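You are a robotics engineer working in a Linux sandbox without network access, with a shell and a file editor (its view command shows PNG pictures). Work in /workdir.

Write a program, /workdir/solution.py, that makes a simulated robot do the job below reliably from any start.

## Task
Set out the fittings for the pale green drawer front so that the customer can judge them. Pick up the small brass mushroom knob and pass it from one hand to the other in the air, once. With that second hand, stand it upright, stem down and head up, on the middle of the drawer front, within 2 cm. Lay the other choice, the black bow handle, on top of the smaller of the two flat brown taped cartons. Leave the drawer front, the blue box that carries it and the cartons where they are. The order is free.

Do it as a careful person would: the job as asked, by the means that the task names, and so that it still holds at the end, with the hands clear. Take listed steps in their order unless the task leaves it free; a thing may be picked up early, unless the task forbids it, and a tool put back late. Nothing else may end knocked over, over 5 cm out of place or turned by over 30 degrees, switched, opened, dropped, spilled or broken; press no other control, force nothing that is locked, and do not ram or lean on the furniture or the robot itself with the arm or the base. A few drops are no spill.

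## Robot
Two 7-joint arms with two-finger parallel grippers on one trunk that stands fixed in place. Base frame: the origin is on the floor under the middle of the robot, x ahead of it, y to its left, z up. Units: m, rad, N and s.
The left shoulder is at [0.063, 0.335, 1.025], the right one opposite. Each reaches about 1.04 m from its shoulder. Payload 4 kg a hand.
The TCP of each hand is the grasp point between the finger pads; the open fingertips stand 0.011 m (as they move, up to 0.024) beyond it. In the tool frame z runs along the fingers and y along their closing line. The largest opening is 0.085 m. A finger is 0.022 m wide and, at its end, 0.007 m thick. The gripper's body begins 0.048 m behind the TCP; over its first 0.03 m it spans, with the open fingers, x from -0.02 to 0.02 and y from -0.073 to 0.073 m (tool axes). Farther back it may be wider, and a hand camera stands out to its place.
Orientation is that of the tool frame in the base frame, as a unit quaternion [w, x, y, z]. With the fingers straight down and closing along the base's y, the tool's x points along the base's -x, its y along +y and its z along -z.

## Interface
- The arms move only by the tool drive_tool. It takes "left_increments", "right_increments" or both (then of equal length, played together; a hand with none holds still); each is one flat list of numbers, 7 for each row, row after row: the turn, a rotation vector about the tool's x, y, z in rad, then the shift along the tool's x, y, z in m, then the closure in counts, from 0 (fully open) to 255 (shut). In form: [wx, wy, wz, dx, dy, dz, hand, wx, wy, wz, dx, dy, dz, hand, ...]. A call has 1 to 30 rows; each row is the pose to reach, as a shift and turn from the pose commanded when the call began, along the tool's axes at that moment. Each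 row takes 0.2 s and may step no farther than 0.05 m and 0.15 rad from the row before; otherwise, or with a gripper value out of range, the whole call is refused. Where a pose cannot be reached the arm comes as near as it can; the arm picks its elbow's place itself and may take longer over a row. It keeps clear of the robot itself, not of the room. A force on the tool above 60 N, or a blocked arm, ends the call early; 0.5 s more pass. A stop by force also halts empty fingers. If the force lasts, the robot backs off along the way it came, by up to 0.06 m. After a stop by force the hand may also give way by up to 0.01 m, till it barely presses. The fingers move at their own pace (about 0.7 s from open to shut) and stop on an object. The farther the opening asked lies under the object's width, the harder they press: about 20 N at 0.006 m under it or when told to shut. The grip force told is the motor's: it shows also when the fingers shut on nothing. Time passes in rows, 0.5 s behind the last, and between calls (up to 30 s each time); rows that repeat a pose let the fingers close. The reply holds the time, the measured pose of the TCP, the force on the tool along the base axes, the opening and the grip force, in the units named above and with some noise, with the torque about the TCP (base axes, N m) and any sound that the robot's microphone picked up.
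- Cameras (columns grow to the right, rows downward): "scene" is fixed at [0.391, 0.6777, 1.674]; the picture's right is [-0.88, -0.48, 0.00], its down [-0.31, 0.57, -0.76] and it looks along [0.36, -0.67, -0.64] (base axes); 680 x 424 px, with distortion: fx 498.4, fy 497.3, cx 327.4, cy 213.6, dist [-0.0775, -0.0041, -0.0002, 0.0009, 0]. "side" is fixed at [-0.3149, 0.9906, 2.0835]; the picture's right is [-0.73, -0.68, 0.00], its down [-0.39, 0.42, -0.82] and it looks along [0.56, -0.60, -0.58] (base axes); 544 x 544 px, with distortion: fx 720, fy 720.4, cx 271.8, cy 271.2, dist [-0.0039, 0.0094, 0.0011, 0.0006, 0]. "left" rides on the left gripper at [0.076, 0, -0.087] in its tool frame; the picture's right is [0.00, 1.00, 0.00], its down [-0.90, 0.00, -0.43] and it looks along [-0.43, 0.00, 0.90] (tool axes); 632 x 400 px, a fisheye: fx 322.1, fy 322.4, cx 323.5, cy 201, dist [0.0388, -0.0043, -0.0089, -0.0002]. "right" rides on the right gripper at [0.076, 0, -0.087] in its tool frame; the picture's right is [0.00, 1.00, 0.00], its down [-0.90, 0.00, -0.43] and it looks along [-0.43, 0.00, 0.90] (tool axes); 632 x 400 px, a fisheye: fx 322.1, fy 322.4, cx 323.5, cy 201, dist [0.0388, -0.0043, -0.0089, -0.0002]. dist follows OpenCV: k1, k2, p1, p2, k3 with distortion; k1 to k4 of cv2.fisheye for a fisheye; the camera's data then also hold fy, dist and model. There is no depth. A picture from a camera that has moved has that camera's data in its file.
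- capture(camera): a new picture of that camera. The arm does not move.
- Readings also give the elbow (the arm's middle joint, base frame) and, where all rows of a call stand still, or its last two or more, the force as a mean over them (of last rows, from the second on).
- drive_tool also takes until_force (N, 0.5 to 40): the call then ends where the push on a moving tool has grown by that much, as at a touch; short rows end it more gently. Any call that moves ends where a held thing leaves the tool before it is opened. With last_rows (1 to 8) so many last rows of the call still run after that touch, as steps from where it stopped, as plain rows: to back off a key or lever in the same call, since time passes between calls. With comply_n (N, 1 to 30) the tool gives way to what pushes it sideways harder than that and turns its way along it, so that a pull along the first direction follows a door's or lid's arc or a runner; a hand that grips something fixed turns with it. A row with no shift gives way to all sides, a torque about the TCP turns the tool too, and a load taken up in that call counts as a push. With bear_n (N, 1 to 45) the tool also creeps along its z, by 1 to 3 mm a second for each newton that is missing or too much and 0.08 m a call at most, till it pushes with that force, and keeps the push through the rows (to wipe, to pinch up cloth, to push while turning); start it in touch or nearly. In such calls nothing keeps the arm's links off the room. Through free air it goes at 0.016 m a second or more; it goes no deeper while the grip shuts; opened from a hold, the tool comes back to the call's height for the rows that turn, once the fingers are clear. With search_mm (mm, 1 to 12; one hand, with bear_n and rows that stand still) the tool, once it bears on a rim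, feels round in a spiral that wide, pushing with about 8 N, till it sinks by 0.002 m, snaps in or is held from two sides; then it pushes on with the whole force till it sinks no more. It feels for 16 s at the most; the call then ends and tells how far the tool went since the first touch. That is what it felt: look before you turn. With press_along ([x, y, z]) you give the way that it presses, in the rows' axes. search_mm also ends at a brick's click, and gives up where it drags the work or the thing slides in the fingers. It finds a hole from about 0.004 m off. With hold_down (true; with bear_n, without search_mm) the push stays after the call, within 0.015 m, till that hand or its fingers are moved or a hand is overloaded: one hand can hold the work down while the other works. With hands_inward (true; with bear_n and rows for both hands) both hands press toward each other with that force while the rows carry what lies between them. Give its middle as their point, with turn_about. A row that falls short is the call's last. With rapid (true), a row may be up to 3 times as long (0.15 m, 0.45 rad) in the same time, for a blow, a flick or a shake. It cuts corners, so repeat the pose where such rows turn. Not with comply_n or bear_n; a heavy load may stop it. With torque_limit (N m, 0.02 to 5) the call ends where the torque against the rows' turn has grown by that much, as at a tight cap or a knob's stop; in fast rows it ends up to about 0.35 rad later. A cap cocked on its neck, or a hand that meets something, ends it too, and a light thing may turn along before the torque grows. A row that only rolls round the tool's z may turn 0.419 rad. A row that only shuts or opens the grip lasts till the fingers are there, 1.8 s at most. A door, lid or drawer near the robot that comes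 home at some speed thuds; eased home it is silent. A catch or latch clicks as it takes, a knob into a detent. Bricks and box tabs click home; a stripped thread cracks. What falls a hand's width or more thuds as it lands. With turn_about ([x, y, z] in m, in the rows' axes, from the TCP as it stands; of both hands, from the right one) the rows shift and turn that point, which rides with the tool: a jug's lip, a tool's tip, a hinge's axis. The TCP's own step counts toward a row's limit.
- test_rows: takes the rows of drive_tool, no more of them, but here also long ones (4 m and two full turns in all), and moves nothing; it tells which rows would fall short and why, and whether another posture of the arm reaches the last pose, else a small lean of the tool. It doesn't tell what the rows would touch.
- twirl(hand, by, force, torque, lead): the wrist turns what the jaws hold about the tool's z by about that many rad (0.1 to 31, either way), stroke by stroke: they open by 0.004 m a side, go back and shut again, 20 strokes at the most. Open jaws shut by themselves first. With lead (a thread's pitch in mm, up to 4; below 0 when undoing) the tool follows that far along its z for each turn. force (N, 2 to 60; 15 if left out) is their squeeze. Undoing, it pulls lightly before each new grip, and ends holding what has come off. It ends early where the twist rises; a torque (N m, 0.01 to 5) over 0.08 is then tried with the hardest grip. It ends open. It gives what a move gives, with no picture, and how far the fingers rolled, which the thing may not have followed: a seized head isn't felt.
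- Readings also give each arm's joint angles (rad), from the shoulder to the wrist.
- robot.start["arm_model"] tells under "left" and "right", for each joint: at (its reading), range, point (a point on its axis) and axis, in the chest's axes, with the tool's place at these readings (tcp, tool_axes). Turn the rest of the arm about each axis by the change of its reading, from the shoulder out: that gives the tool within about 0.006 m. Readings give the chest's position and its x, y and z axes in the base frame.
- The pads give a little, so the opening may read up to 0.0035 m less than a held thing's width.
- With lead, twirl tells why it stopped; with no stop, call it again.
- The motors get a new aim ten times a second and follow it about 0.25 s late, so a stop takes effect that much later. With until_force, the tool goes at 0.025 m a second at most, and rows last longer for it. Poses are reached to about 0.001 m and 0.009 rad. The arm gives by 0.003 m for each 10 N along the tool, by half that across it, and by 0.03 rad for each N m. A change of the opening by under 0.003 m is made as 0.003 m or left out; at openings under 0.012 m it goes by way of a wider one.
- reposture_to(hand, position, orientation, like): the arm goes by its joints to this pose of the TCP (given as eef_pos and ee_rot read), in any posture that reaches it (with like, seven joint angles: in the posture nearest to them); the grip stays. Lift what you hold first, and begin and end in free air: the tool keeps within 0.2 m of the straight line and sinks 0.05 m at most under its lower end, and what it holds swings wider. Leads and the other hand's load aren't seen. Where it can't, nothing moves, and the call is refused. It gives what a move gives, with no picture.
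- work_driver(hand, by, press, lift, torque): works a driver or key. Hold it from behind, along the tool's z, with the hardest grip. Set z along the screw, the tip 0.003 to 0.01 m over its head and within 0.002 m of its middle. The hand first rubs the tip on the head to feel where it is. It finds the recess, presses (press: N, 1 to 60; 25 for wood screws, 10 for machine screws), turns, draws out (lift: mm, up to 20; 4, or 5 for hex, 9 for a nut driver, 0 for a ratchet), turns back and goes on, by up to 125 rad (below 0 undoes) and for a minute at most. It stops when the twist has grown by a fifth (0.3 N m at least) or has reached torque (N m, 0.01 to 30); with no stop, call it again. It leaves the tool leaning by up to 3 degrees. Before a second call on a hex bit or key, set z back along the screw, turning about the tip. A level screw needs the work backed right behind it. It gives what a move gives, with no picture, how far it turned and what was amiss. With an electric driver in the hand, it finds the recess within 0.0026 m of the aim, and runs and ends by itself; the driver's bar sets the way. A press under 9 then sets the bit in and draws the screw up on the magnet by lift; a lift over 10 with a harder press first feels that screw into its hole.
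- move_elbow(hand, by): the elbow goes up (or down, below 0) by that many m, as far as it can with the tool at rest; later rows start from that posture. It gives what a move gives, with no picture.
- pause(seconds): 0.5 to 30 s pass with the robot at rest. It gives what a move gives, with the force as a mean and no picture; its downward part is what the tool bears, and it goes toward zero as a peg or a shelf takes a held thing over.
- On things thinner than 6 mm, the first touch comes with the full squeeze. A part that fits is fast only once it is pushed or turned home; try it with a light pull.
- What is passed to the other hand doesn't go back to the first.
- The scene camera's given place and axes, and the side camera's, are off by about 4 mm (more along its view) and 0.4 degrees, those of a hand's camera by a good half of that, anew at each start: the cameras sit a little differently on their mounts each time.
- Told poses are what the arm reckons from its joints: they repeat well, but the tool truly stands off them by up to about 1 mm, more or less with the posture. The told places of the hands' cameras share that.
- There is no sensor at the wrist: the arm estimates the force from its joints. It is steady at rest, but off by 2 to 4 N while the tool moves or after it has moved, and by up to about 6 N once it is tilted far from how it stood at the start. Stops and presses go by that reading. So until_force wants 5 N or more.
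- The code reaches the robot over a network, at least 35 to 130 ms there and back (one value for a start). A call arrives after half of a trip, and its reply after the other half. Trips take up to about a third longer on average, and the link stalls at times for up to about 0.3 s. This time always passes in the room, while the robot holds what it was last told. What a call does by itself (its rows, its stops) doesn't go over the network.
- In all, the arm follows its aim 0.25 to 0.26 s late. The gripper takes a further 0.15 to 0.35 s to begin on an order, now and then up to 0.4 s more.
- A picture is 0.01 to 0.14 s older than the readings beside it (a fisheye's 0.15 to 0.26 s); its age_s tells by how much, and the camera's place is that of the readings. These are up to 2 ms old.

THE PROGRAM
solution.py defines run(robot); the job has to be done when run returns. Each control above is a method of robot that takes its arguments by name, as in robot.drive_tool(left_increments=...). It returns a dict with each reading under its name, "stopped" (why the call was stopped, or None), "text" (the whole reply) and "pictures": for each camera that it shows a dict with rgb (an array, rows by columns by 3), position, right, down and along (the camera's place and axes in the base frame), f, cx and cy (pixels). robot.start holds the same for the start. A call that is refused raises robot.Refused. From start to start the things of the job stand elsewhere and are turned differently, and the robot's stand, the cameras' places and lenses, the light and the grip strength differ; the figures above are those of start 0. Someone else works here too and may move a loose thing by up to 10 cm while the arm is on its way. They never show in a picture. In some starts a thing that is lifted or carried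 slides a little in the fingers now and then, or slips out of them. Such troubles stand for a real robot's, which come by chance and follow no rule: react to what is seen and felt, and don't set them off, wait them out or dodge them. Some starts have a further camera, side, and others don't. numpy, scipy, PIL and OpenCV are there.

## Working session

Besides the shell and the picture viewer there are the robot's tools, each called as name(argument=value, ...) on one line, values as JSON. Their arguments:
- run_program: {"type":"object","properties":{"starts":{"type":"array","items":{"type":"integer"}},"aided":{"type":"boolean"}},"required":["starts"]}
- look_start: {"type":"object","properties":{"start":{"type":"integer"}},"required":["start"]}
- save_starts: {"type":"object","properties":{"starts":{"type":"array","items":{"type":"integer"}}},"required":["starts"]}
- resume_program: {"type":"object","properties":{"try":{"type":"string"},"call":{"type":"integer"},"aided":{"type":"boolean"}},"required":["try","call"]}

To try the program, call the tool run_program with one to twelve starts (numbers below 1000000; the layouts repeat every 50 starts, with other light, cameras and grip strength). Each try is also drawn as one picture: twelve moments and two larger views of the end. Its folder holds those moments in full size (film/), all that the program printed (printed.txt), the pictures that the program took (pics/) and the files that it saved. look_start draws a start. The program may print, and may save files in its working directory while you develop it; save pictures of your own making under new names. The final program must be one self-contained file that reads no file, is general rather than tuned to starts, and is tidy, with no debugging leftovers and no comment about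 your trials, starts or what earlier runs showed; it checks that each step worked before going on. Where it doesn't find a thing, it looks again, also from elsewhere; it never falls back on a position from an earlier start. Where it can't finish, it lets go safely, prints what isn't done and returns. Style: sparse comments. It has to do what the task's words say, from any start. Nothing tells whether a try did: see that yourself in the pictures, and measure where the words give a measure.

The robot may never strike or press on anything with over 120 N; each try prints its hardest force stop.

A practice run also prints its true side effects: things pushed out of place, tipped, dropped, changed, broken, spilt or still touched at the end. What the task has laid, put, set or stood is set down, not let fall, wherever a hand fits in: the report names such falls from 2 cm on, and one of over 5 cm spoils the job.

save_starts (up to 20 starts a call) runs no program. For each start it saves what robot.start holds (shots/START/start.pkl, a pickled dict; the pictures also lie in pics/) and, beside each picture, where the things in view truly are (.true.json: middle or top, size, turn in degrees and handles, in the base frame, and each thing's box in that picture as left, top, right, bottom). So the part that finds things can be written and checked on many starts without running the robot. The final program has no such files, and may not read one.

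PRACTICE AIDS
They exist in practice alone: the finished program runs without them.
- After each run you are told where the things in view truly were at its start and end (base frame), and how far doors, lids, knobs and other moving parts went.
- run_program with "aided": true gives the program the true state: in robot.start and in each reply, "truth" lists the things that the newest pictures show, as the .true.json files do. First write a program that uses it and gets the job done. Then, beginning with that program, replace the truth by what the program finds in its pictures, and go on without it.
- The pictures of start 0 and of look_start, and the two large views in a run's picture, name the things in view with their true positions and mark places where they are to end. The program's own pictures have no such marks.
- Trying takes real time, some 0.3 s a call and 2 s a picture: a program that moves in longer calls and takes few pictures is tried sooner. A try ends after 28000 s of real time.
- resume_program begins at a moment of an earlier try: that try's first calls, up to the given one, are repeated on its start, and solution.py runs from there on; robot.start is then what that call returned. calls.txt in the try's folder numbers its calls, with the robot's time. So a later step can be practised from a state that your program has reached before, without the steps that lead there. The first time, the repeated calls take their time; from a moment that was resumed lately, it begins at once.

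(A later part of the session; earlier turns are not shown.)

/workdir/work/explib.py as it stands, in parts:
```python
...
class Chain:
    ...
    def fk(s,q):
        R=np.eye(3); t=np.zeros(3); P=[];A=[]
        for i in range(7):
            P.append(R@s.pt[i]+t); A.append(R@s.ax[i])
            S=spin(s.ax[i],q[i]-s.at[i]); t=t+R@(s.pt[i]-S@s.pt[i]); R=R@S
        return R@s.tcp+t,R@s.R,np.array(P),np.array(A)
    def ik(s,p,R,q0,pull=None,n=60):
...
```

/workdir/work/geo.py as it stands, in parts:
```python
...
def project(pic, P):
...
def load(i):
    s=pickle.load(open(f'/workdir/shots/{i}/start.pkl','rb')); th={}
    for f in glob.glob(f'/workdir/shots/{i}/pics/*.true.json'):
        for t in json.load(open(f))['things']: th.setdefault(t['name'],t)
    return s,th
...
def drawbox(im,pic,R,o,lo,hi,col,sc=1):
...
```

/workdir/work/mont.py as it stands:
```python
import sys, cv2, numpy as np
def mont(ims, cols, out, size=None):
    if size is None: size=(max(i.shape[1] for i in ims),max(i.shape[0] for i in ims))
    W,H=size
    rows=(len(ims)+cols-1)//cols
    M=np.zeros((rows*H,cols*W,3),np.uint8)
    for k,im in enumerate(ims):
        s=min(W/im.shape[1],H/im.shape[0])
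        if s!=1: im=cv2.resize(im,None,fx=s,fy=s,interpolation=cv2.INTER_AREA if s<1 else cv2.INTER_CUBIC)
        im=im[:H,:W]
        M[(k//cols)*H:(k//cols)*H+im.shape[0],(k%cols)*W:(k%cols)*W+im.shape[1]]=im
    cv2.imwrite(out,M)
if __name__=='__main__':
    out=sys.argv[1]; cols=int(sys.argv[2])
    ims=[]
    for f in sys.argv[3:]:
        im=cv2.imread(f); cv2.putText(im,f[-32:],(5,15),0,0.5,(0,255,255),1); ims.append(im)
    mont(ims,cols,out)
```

```bash
cd /workdir; grep -E "^(left|right) t|knob" runs/008_start3/printed.txt | sed -E 's/\[[-0-9., ]{40,}\]//' | cut -c1-150 | head -24; cd runs/008_start3/pics; python3 ../../../work/mont.py ../../../work/m1.png 3 $(ls *.png | grep -v ^000 | head -3)
```

```text
left t 7.5 err [-0.0002  0.0003  0.0005] 0.004 None  [-3.0, -0.3, -0.6] 0.0853 0.0
left t 9.0 err [ 0.0001  0.     -0.0005] 0.0 None  [-3.4, -0.5, -0.7] 0.0454 0.1
left t 11.6 err [ 0.0001  0.0005 -0.0015] 0.006 None  [-1.2, 0.4, 0.0] 0.0454 0.0
left t 12.9 err [0.0008 0.004  0.0023] 0.0065 None  [-1.3, 3.5, 2.2] 0.0454 0.0
left t 14.7 err [-0.0008 -0.0018  0.0001] 0.0116 None  [-1.7, 3.4, 3.4] 0.0457 0.7
left t 16.3 err [-0.0005 -0.0013  0.0003] 0.0069 None  [-1.8, 3.5, 3.2] 0.0317 29.4
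   knob [0.892, 0.278, 0.988] 3 in left [-0.0043 -0.0013  0.0211]
left t 17.7 err [-0.0002 -0.001  -0.0026] 0.0151 None  [-0.8, -0.1, -1.7] 0.0317 28.8
left t 19.2 err [ 0.0405 -0.0144  0.0002] 0.0021 stopped in row 5 (left hand): the held thing left the tool; the commanded pose is now the measured on
left t 21.0 err [ 0.     -0.0002 -0.0004] 0.0024 None  [-0.7, -0.2, 0.8] 0.0 22.8
left t 22.0 err [ 0.0001 -0.0002  0.0003] 0.0014 None  [-2.1, 0.8, 1.0] 0.0 23.2
   knob [0.811, 0.316, 0.988] 0 in left [0.1257 0.0438 0.0673]
left t 23.4 err [-0.0001  0.0007 -0.0003] 0.0059 None  [-1.3, 0.8, 0.5] 0.0497 0.1
left t 25.9 err [ 0.     -0.0006  0.    ] 0.0045 None  [-0.3, -0.3, -0.3] 0.0497 0.1
left t 27.0 err [-0.0006  0.0002  0.0004] 0.0045 None  [-0.2, -0.6, -0.2] 0.0497 0.0
   knob [0.811, 0.316, 0.988] 0 in left [ 0.1267  0.0438 -0.0308]
left t 28.6 err [ 0.0011 -0.0001 -0.0003] 0.0063 None  [-0.5, 0.3, -0.8] 0.0 21.3
   knob [0.811, 0.316, 0.988] 0 in left [ 0.1256  0.0439 -0.0306]
left t 30.2 err [-0.0004 -0.0001  0.0003] 0.0034 None  [-0.8, 0.3, -0.1] 0.0 21.6
left t 32.0 err [0.0006 0.0001 0.0001] 0.0044 None  [-1.3, -0.9, 0.9] 0.0 21.3
left t 33.9 err [-0.0003 -0.0006 -0.    ] 0.0042 None  [-1.6, 0.4, 1.2] 0.0 21.8
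left t 37.0 err [ 0.0006 -0.0001  0.0002] 0.0033 None  [-0.8, 0.3, -0.9] 0.0 20.8
   knob [0.811, 0.316, 0.988] 0 in left [-0.1852 -0.2454  0.0987]
right t 38.2 err [0. 0. 0.] 0.0 None  [0.5, 0.6, -0.5] 0.0504 0.0
```

View /workdir/work/m1.png

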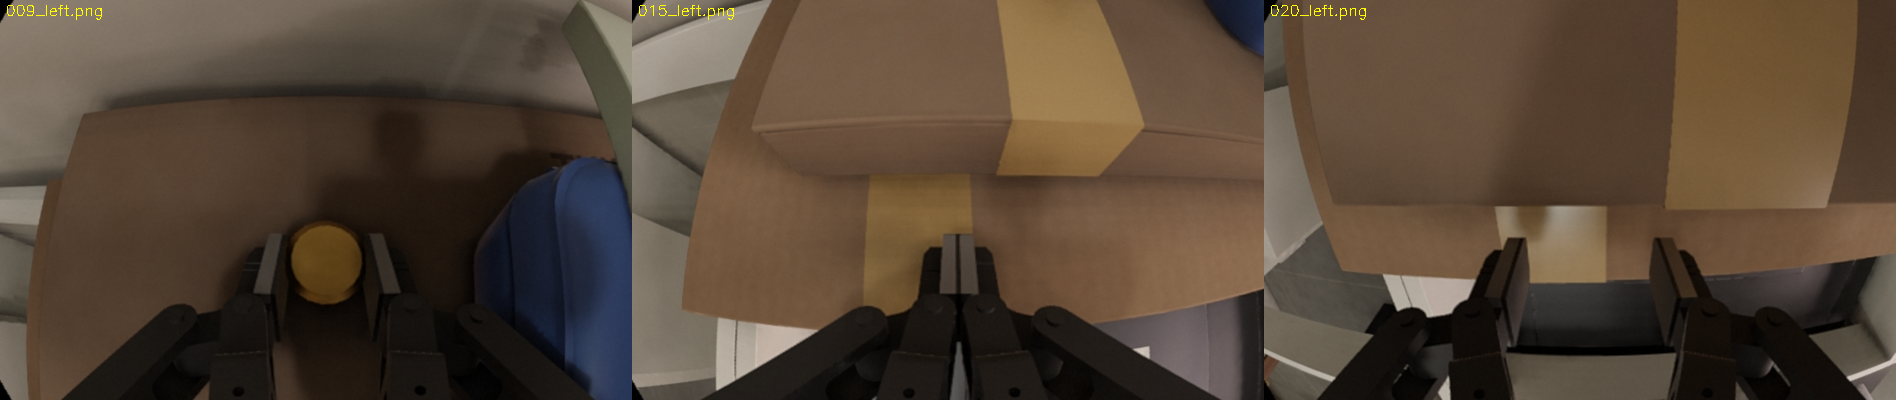

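```bash
cd /workdir
cat > work/pad.py <<'E'
import sys; sys.path.insert(0,'/workdir/work')
from geo import *; from mont import mont
from scipy.spatial.transform import Rotation as Rot
def rot(q): return Rot.from_quat([q[1],q[2],q[3],q[0]]).as_matrix()
ims=[]
def ov(pic,p,R,w):
    h=w/2; tip=-.034+np.sqrt(.0575**2-(h-.0057)**2); sc=4
    im=cv2.resize((255*(pic['rgb'][...,::-1]/255.)**.6).astype(np.uint8),None,fx=sc,fy=sc,interpolation=cv2.INTER_CUBIC)
    for s in (1,-1): drawbox(im,pic,R,p,(-.011,s*h,tip-.0375),(.011,s*(h+.007),tip),(0,255,0),sc)
    us=[project(pic,p+R@[0,s*(h+.004),tip-.018]) for s in (-1,1)]
    return np.hstack([im[int(u[1]-75)*sc:int(u[1]+65)*sc,int(u[0]-45)*sc:int(u[0]+45)*sc] for u in us])
for i,h in [(0,'left'),(0,'right'),(7,'right')]:
    s,th=load(i); ims.append(ov(s['pictures'][h],np.array(s[h+'_eef_pos']),rot(s[h+'_ee_rot']),s[h+'_gripper_width']))
L=pickle.load(open('/workdir/runs/007_start12/log.pkl','rb'))
ims.append(ov(L[0][1],*L[0][2],L[0][4]))
mont(ims,2,'/workdir/work/m1.png')
E
python3 work/pad.py
```

```text
(no output)
```

View /workdir/work/m1.png

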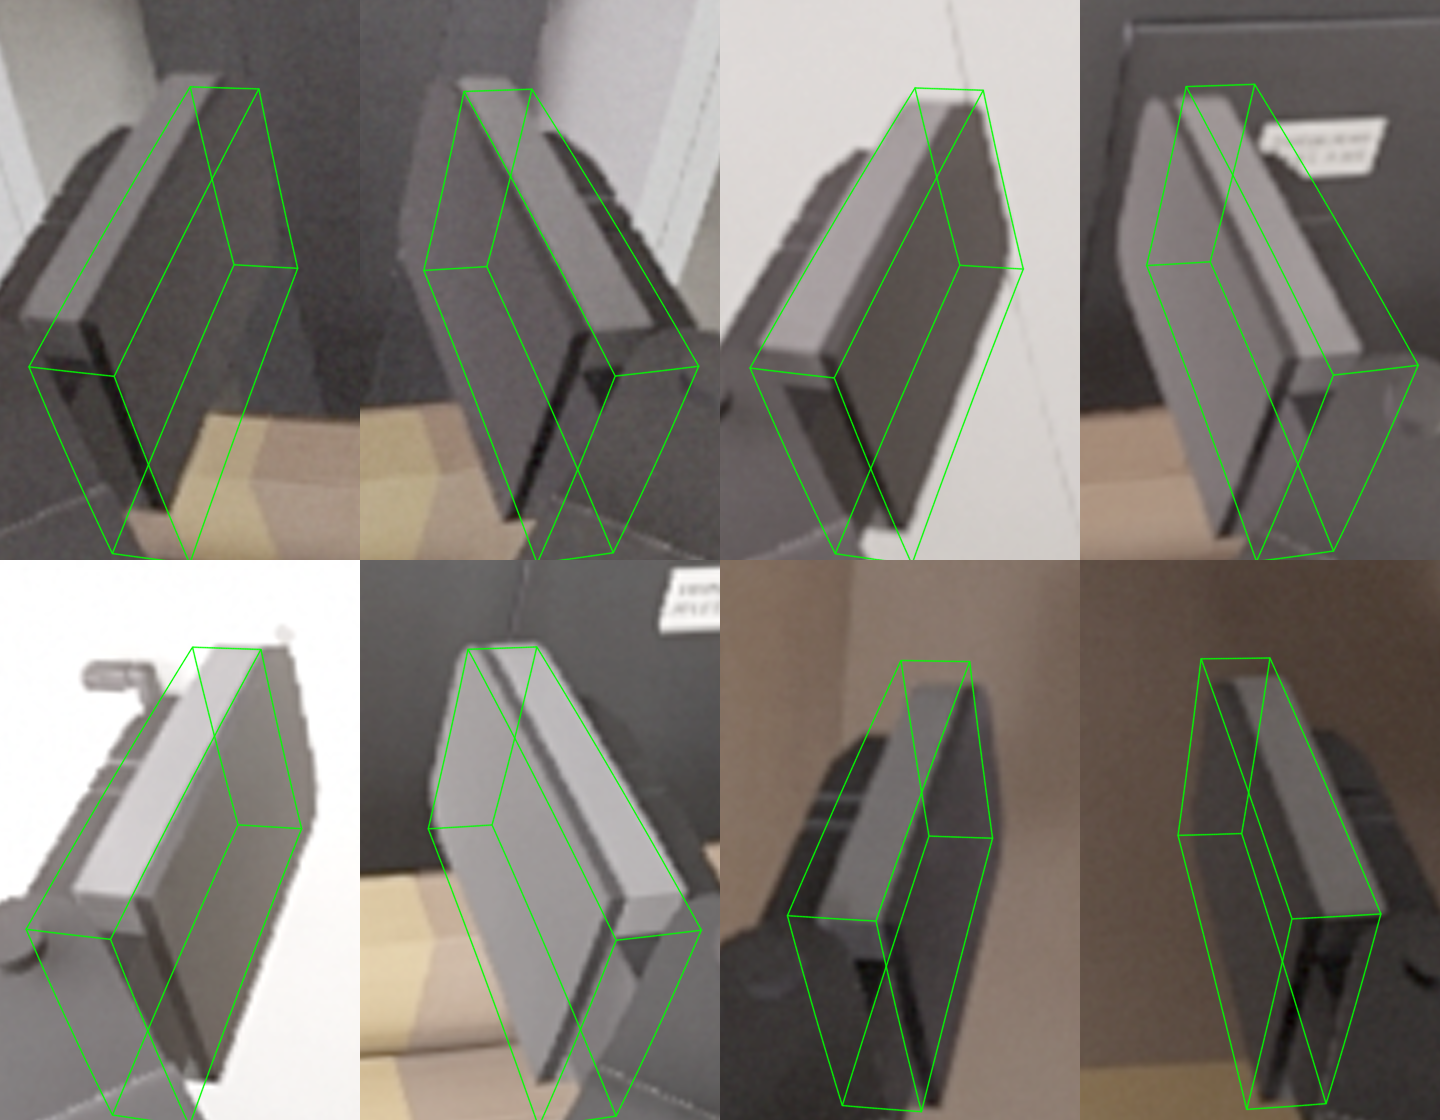

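```bash
cd /workdir; cat > work/padfit.py <<'E'
import sys; sys.path.insert(0,'/workdir/work')
from geo import *; from mont import mont
from scipy.spatial.transform import Rotation as Rot
from scipy.ndimage import map_coordinates
from scipy.optimize import minimize
def rot(q): return Rot.from_quat([q[1],q[2],q[3],q[0]]).as_matrix()
def segs(m):
    yo,yi,zr,zt,y0,xl,z2=m
    return [((11,yo,zr+2),(11,yo,zt-10),1),((11,yi,zr+2),(11,yi,zt-3),-1),((11,yi+1,zr),(11,yo-1,zr),1),((11,yi+1,zt),(11,yo-2,zt),0),((-8,y0,z2),(8,y0,z2),0),((xl,y0,zr+3),(xl,y0,zt-3),0)]
def pts(m,w):
    h=w/2*1e3; tip=-34+np.sqrt(57.5**2-(h-5.7)**2); P=[];Q=[];S=[]
    for s in (1,-1):
        for a,b,sg in segs(m):
            L=(np.linspace(a,b,8)+[0,h,tip])*[1,s,1]/1e3; P.append(L); Q.append(L+(L[-1]-L[0])*.01); S.append(sg)
    return np.array(P),np.array(Q),np.array(S)
data=[]
for i in range(50):
    s,th=load(i)
    for h in ('left','right'):
        pic=s['pictures'][h]; p=np.array(s[h+'_eef_pos']); R=rot(s[h+'_ee_rot'])
        t=dict(pic,position=R.T@(pic['position']-p),**{k:R.T@pic[k] for k in ('right','down','along')})
        g=cv2.GaussianBlur(np.log(pic['rgb'].mean(2).astype(np.float32)+10),(0,0),.7)
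        data.append((t,np.gradient(g),s[h+'_gripper_width']))
print(np.mean([d[0]['position'] for d in data],0),np.std([d[0]['position'] for d in data],0))
def score(d,m,D,per=False):
    t,(gv,gu),w=d; P,Q,S=pts(m,w)
    tg=project(t,Q)-project(t,P); n=np.stack([-tg[...,1],tg[...,0]],-1); n/=np.linalg.norm(n,axis=-1,keepdims=True)
    uv=project(t,P[None]-D[:,None,None]); c=[uv[...,1],uv[...,0]]
    g=(map_coordinates(gu,c,order=1)*n[...,0]+map_coordinates(gv,c,order=1)*n[...,1])
    g=np.sign(g)*np.sqrt(abs(g)+.01)-np.sign(g)*.1
    sg=np.array([-1,1,1,0,0,0,1,-1,-1,0,0,0])*SG
    v=np.where(sg[:,None]!=0,g*sg[:,None],abs(g)).mean(-1)
    return g.mean(-1) if per else v.sum(-1)
def grid(r,n): a=np.linspace(-r,r,n); return np.stack(np.meshgrid(a,a,a),-1).reshape(-1,3)
def fit(d,m):
    c=np.zeros(3)
    for r,n in ((.005,15),(.001,7),(.0003,5)):
        D=c+grid(r,n); sc=score(d,m,D); c=D[sc.argmax()]
    return c,sc.max()
m=np.array([6.8,1.3,-35,-.5,0,-11,-.5]); SG=0
if __name__=='__main__':
  for it in range(4):
    F=[fit(d,m) for d in data]; D=np.array([f[0] for f in F]); print(it,m.round(2),'mean',(D.mean(0)*1e3).round(2),'std',(D.std(0)*1e3).round(2),'max',(abs(D).max(0)*1e3).round(1),np.percentile([f[1] for f in F],[0,10,50]).round(2),flush=True)
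    per=np.mean([score(d,m,c[None],True)[0] for d,c in zip(data,D)],0); print(per.round(2))
    if it==0: SG=np.sign(per[0])*-1
    D=D-D.mean(0)
    for k in range(7):
        c=[]
        for e in np.arange(-1.5,1.6,.15):
            m2=m.copy(); m2[k]+=e; c.append((sum(score(d,m2,x[None])[0] for d,x in zip(data,D)),e))
        m[k]+=max(c)[1]
E
time python3 work/padfit.py
```

```text
[ 7.57617677e-02 -6.46835460e-05 -8.64881277e-02] [0.00057613 0.00054311 0.00037623]
0 [  6.8   1.3 -35.   -0.5   0.  -11.   -0.5] mean [-0.47  0.25  0.98] std [1.66 1.62 2.52] max [4.7 4.1 5.8] [3.13 3.74 4.15]
[-0.54  0.44 -0.3   0.26 -0.01 -0.17  0.43 -0.42  0.38 -0.    0.1   0.37]
1 [  7.1    1.75 -33.65  -0.95   0.15 -10.4    1.  ] mean [ 0.07  0.31 -0.23] std [1.68 1.65 2.69] max [4.3 4.1 6.3] [3.04 3.42 3.98]
[-0.53  0.45 -0.01  0.26  0.18 -0.16  0.44 -0.42 -0.   -0.01  0.24  0.41]
2 [  7.1    1.75 -33.5   -0.95  -0.   -10.1    1.45] mean [0.   0.31 0.09] std [1.67 1.64 2.68] max [4.1 4.1 6.3] [3.05 3.45 4.02]
[-0.54  0.45 -0.01  0.26  0.22 -0.16  0.44 -0.42 -0.    0.01  0.22  0.41]
3 [  7.1    1.75 -33.65  -1.1   -0.   -10.1    1.45] mean [-0.01  0.31  0.  ] std [1.67 1.64 2.69] max [4.3 4.1 6.3] [3.06 3.45 4.02]
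[-0.54  0.45 -0.01  0.25  0.22 -0.16  0.44 -0.42 -0.    0.02  0.21  0.41]
real	0m47.307s
user	0m43.251s
sys	0m4.087s
```

```bash
cd /workdir; sed -i 's/sg=np.array(\[-1,1,1,0,0,0,1,-1,-1,0,0,0\])/sg=np.array([-1,1,-1,0,0,0,1,-1,1,0,0,0])/; s/^m=np.array.*/m=np.array([7.0,1.6,-35,-.5,0,-10.5,.5]); SG=1/; /if it==0: SG/d' work/padfit.py; python3 work/padfit.py | tail -4; cat > work/padview.py <<'E'
import sys; sys.path.insert(0,'/workdir/work')
from padfit import *
m=np.array(eval(sys.argv[1]))
F=[fit(d,m) for d in data]; order=np.argsort([f[1] for f in F]); ims=[]
big=np.argsort([-abs(f[0][2]) for f in F])
for k in list(order[:4])+list(big[:2]):
    t,_,w=data[k]; sc=3
    im=cv2.resize((255*(t['rgb'][...,::-1]/255.)**.6).astype(np.uint8),None,fx=sc,fy=sc,interpolation=cv2.INTER_CUBIC)
    for u in project(t,pts(m,w)[0]-F[k][0]).reshape(-1,2): cv2.circle(im,tuple(((u+.5)*sc).astype(int)),1,(0,255,0),-1)
    ims.append(np.hstack([im[230*sc:360*sc,145*sc:235*sc],im[230*sc:360*sc,410*sc:500*sc]]))
mont(ims,3,'/workdir/work/m1.png')
E
```

```text
2 [  7.     1.75 -35.6   -1.1   -0.   -10.05   1.4 ] mean [-0.03  0.31  0.06] std [1.68 1.64 2.66] max [4.3 4.1 6.3] [3.54 4.13 4.73]
[-0.53  0.45 -0.31  0.26  0.22 -0.17  0.44 -0.42  0.39  0.02  0.22  0.41]
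3 [  7.     1.75 -35.6   -1.1   -0.   -10.05   1.4 ] mean [-0.03  0.31  0.06] std [1.68 1.64 2.66] max [4.3 4.1 6.3] [3.54 4.13 4.73]
[-0.53  0.45 -0.31  0.26  0.22 -0.17  0.44 -0.42  0.39  0.02  0.22  0.41]
```

```bash
cd /workdir; python3 work/padview.py "[7.,1.75,-35.6,-1.1,0,-10.05,1.4]"
```

```text
[ 7.57617677e-02 -6.46835460e-05 -8.64881277e-02] [0.00057613 0.00054311 0.00037623]
```

View /workdir/work/m1.png

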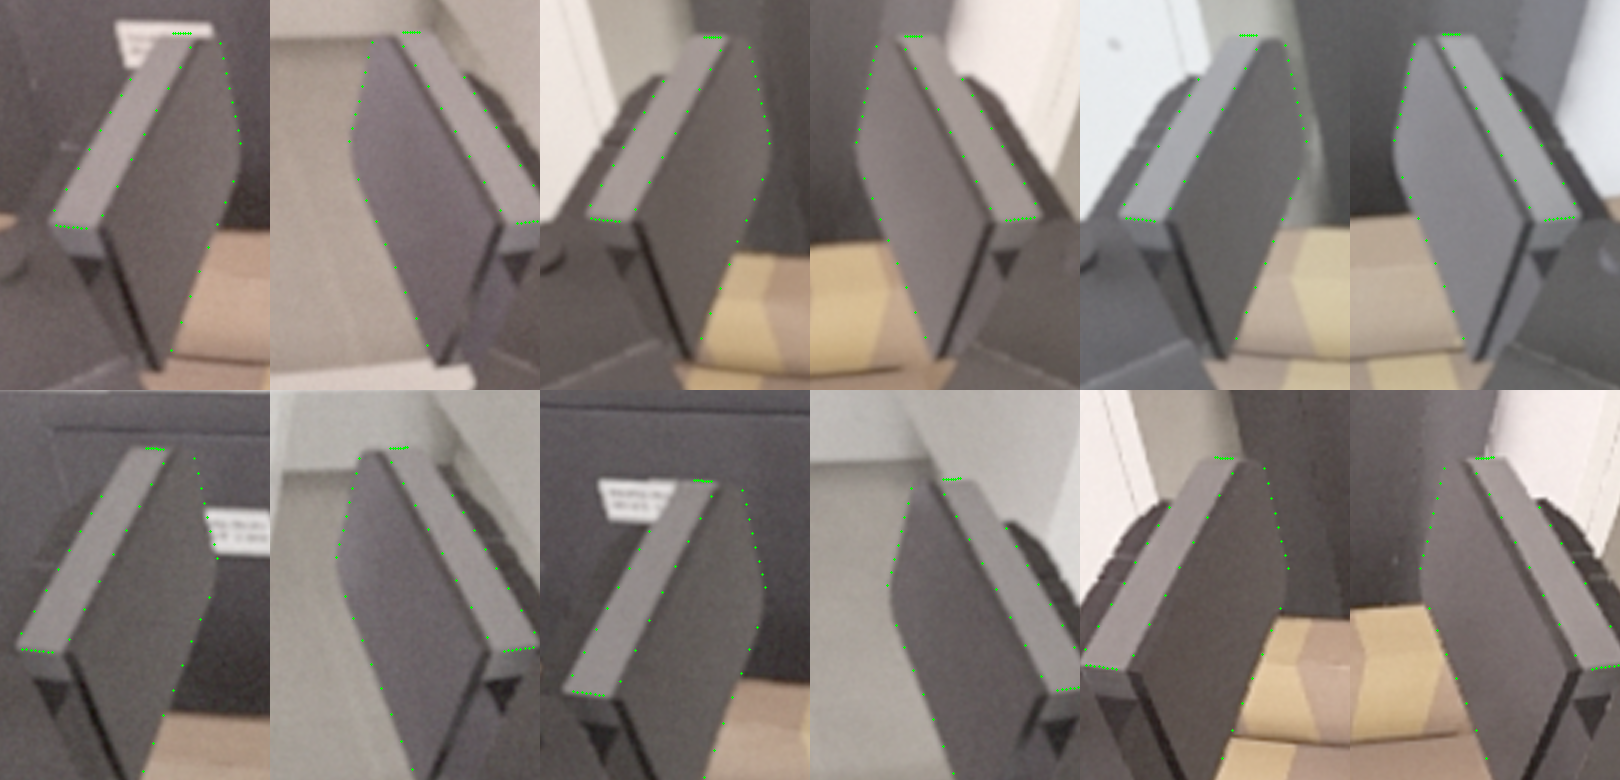

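```bash
cd /workdir
cat > work/ctl.py <<'E'
import sys,re; sys.path.insert(0,'/workdir/work')
from explib import *; from geo import load
np.set_printoptions(linewidth=200,suppress=True,precision=2)
for run,st in (('005_start3',3),('008_start3',3)):
    s,_=load(st); ch={h:Chain(s,h) for h in ('left','right')}; q={h:np.array(s[h+'_joint angles']) for h in ch}; skip=False
    for l in open(f'/workdir/runs/{run}/printed.txt'):
        if l.startswith('ik'): skip=True
        m=re.match(r'(left|right) t .*?(\[[-0-9., ]{35,}\])',l)
        if not m: continue
        h=m[1]; q1=np.array(eval(m[2])); q0=q[h]; q[h]=q1
        if skip or abs(q1-q0).max()<.45: skip=False; continue
        p0,R0=ch[h].fk(q0)[:2]; p1,R1=ch[h].fk(q1)[:2]; w=Rot.from_matrix(R0.T@R1).as_rotvec(); x=q0
        for t in np.linspace(0,1,60)[1:]: x,e=ch[h].ik(p0+t*(p1-p0),R0@Rot.from_rotvec(w*t).as_matrix(),x,n=3)
        print(h,q0,q1,'pred',x,'elbow err',(ch[h].fk(x)[2][3]-ch[h].fk(q1)[2][3]))
E
python3 work/ctl.py
```

```text
left [ 0.51  0.04 -0.03  1.36  0.    1.74  2.61] [ 0.27  0.08  0.21  1.29 -0.02  1.78  1.51] pred [ 0.29  0.08  0.23  1.29 -0.02  1.78  1.51] elbow err [-0. -0. -0.]
left [ 0.27  0.08  0.21  1.29 -0.02  1.78  1.51] [ 0.09 -0.19  0.14  1.67 -0.    1.14  0.05] pred [ 0.1  -0.19  0.14  1.67  0.    1.14  0.05] elbow err [-0.  0. -0.]
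left [ 0.09 -0.19  0.14  1.67 -0.    1.14  0.05] [ 0.18  0.47  0.12  1.48  0.06  0.33 -0.14] pred [ 0.19  0.47  0.13  1.48  0.04  0.33 -0.12] elbow err [-0. -0. -0.]
left [ 0.13  0.73  0.09  1.11  0.03  0.42 -0.11] [ 0.18  0.13  0.12  1.74  0.09  0.41 -0.13] pred [ 0.17  0.13  0.11  1.74  0.09  0.41 -0.13] elbow err [ 0.  0. -0.]
left [ 0.18  0.13  0.12  1.74  0.09  0.41 -0.13] [-0.92  1.   -1.79  2.24 -0.61 -0.54  1.5 ] pred [-0.31  0.19 -0.42  2.25 -2.19  0.84  2.62] elbow err [-0.13 -0.26  0.18]
right [ 0.55  0.06 -0.01  1.34  0.    1.74  2.59] [ 0.3   0.07  0.25  1.29 -0.02  1.78  1.51] pred [ 0.32  0.07  0.27  1.29 -0.02  1.78  1.52] elbow err [-0.  0. -0.]
right [ 0.3   0.07  0.25  1.29 -0.02  1.78  1.51] [ 0.19 -0.18  0.05  1.66  0.09  1.15 -0.16] pred [ 0.2  -0.18  0.06  1.66  0.09  1.15 -0.16] elbow err [ 0. -0. -0.]
right [ 0.19 -0.18  0.05  1.66  0.09  1.15 -0.16] [ 1.97 -1.43  1.46  2.19 -0.17  0.21  1.56] pred [ 1.95 -1.32  1.56  2.19 -0.71  0.27  2.08] elbow err [-0.01  0.01  0.04]
right [ 1.97 -1.43  1.46  2.19 -0.17  0.21  1.56] [ 2.57 -1.75  1.44  2.32  0.05 -0.67  1.7 ] pred [ 2.57 -1.74  1.45  2.32  0.07 -0.67  1.68] elbow err [ 0. -0.  0.]
right [ 2.57 -1.75  1.44  2.32  0.05 -0.67  1.7 ] [ 1.97 -1.41  1.47  2.18 -0.25  0.21  1.64] pred [ 1.97 -1.42  1.47  2.18 -0.2   0.21  1.58] elbow err [ 0. -0. -0.]
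left [-0.92  1.   -1.79  2.24 -0.61 -0.54  1.5 ] [ 0.29  0.54 -0.34  0.83  0.2   1.71 -0.2 ] pred [ 0.19  0.57 -0.59  0.82  0.35  1.74 -0.28] elbow err [ 0.02  0.02 -0.01]
right [ 1.97 -1.41  1.47  2.18 -0.25  0.21  1.64] [-0.01 -0.15 -0.1   1.89  0.07  0.71 -0.13] pred [ 0.15 -0.16  0.03  1.9   0.12  0.71 -0.19] elbow err [ 0.   -0.01 -0.  ]
right [-0.01 -0.15 -0.1   1.89  0.07  0.71 -0.13] [-0.1   0.67  0.05  1.04  0.13  1.11 -0.46] pred [-0.09  0.67  0.05  1.04  0.12  1.11 -0.46] elbow err [ 0.  0. -0.]
left [-0.17 -0.05  0.08  1.55 -0.13  1.13  0.27] [ 0.1   0.54  0.01  1.28  0.12  0.55 -0.17] pred [ 0.13  0.54  0.06  1.28  0.07  0.54 -0.13] elbow err [-0.   -0.01  0.  ]
left [ 0.1   0.8   0.03  1.03  0.11  0.54 -0.17] [-0.11  0.42 -0.1   1.72  0.08  0.21 -0.04] pred [-0.11  0.42 -0.1   1.72  0.09  0.22 -0.05] elbow err [-0.  0. -0.]
left [-0.18  0.47 -0.13  1.95  0.09 -0.06 -0.01] [-0.08  0.84 -0.1   0.84  0.08  1.46  0.01] pred [-0.09  0.85 -0.11  0.84  0.09  1.46  0.01] elbow err [ 0.  0. -0.]
left [-0.1   0.74 -0.11  0.95  0.07  1.36  0.01] [-0.17  0.32 -0.15  1.43  0.03  0.78  0.03] pred [-0.18  0.32 -0.15  1.43  0.03  0.78  0.03] elbow err [-0.  0. -0.]
right [ 0.46  0.45 -0.09  1.72  0.23 -0.42  0.56] [-0.07  1.24 -1.5   0.88  0.76  0.47  0.53] pred [-0.07  1.23 -1.49  0.88  0.73  0.46  0.54] elbow err [-0.  0.  0.]
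```

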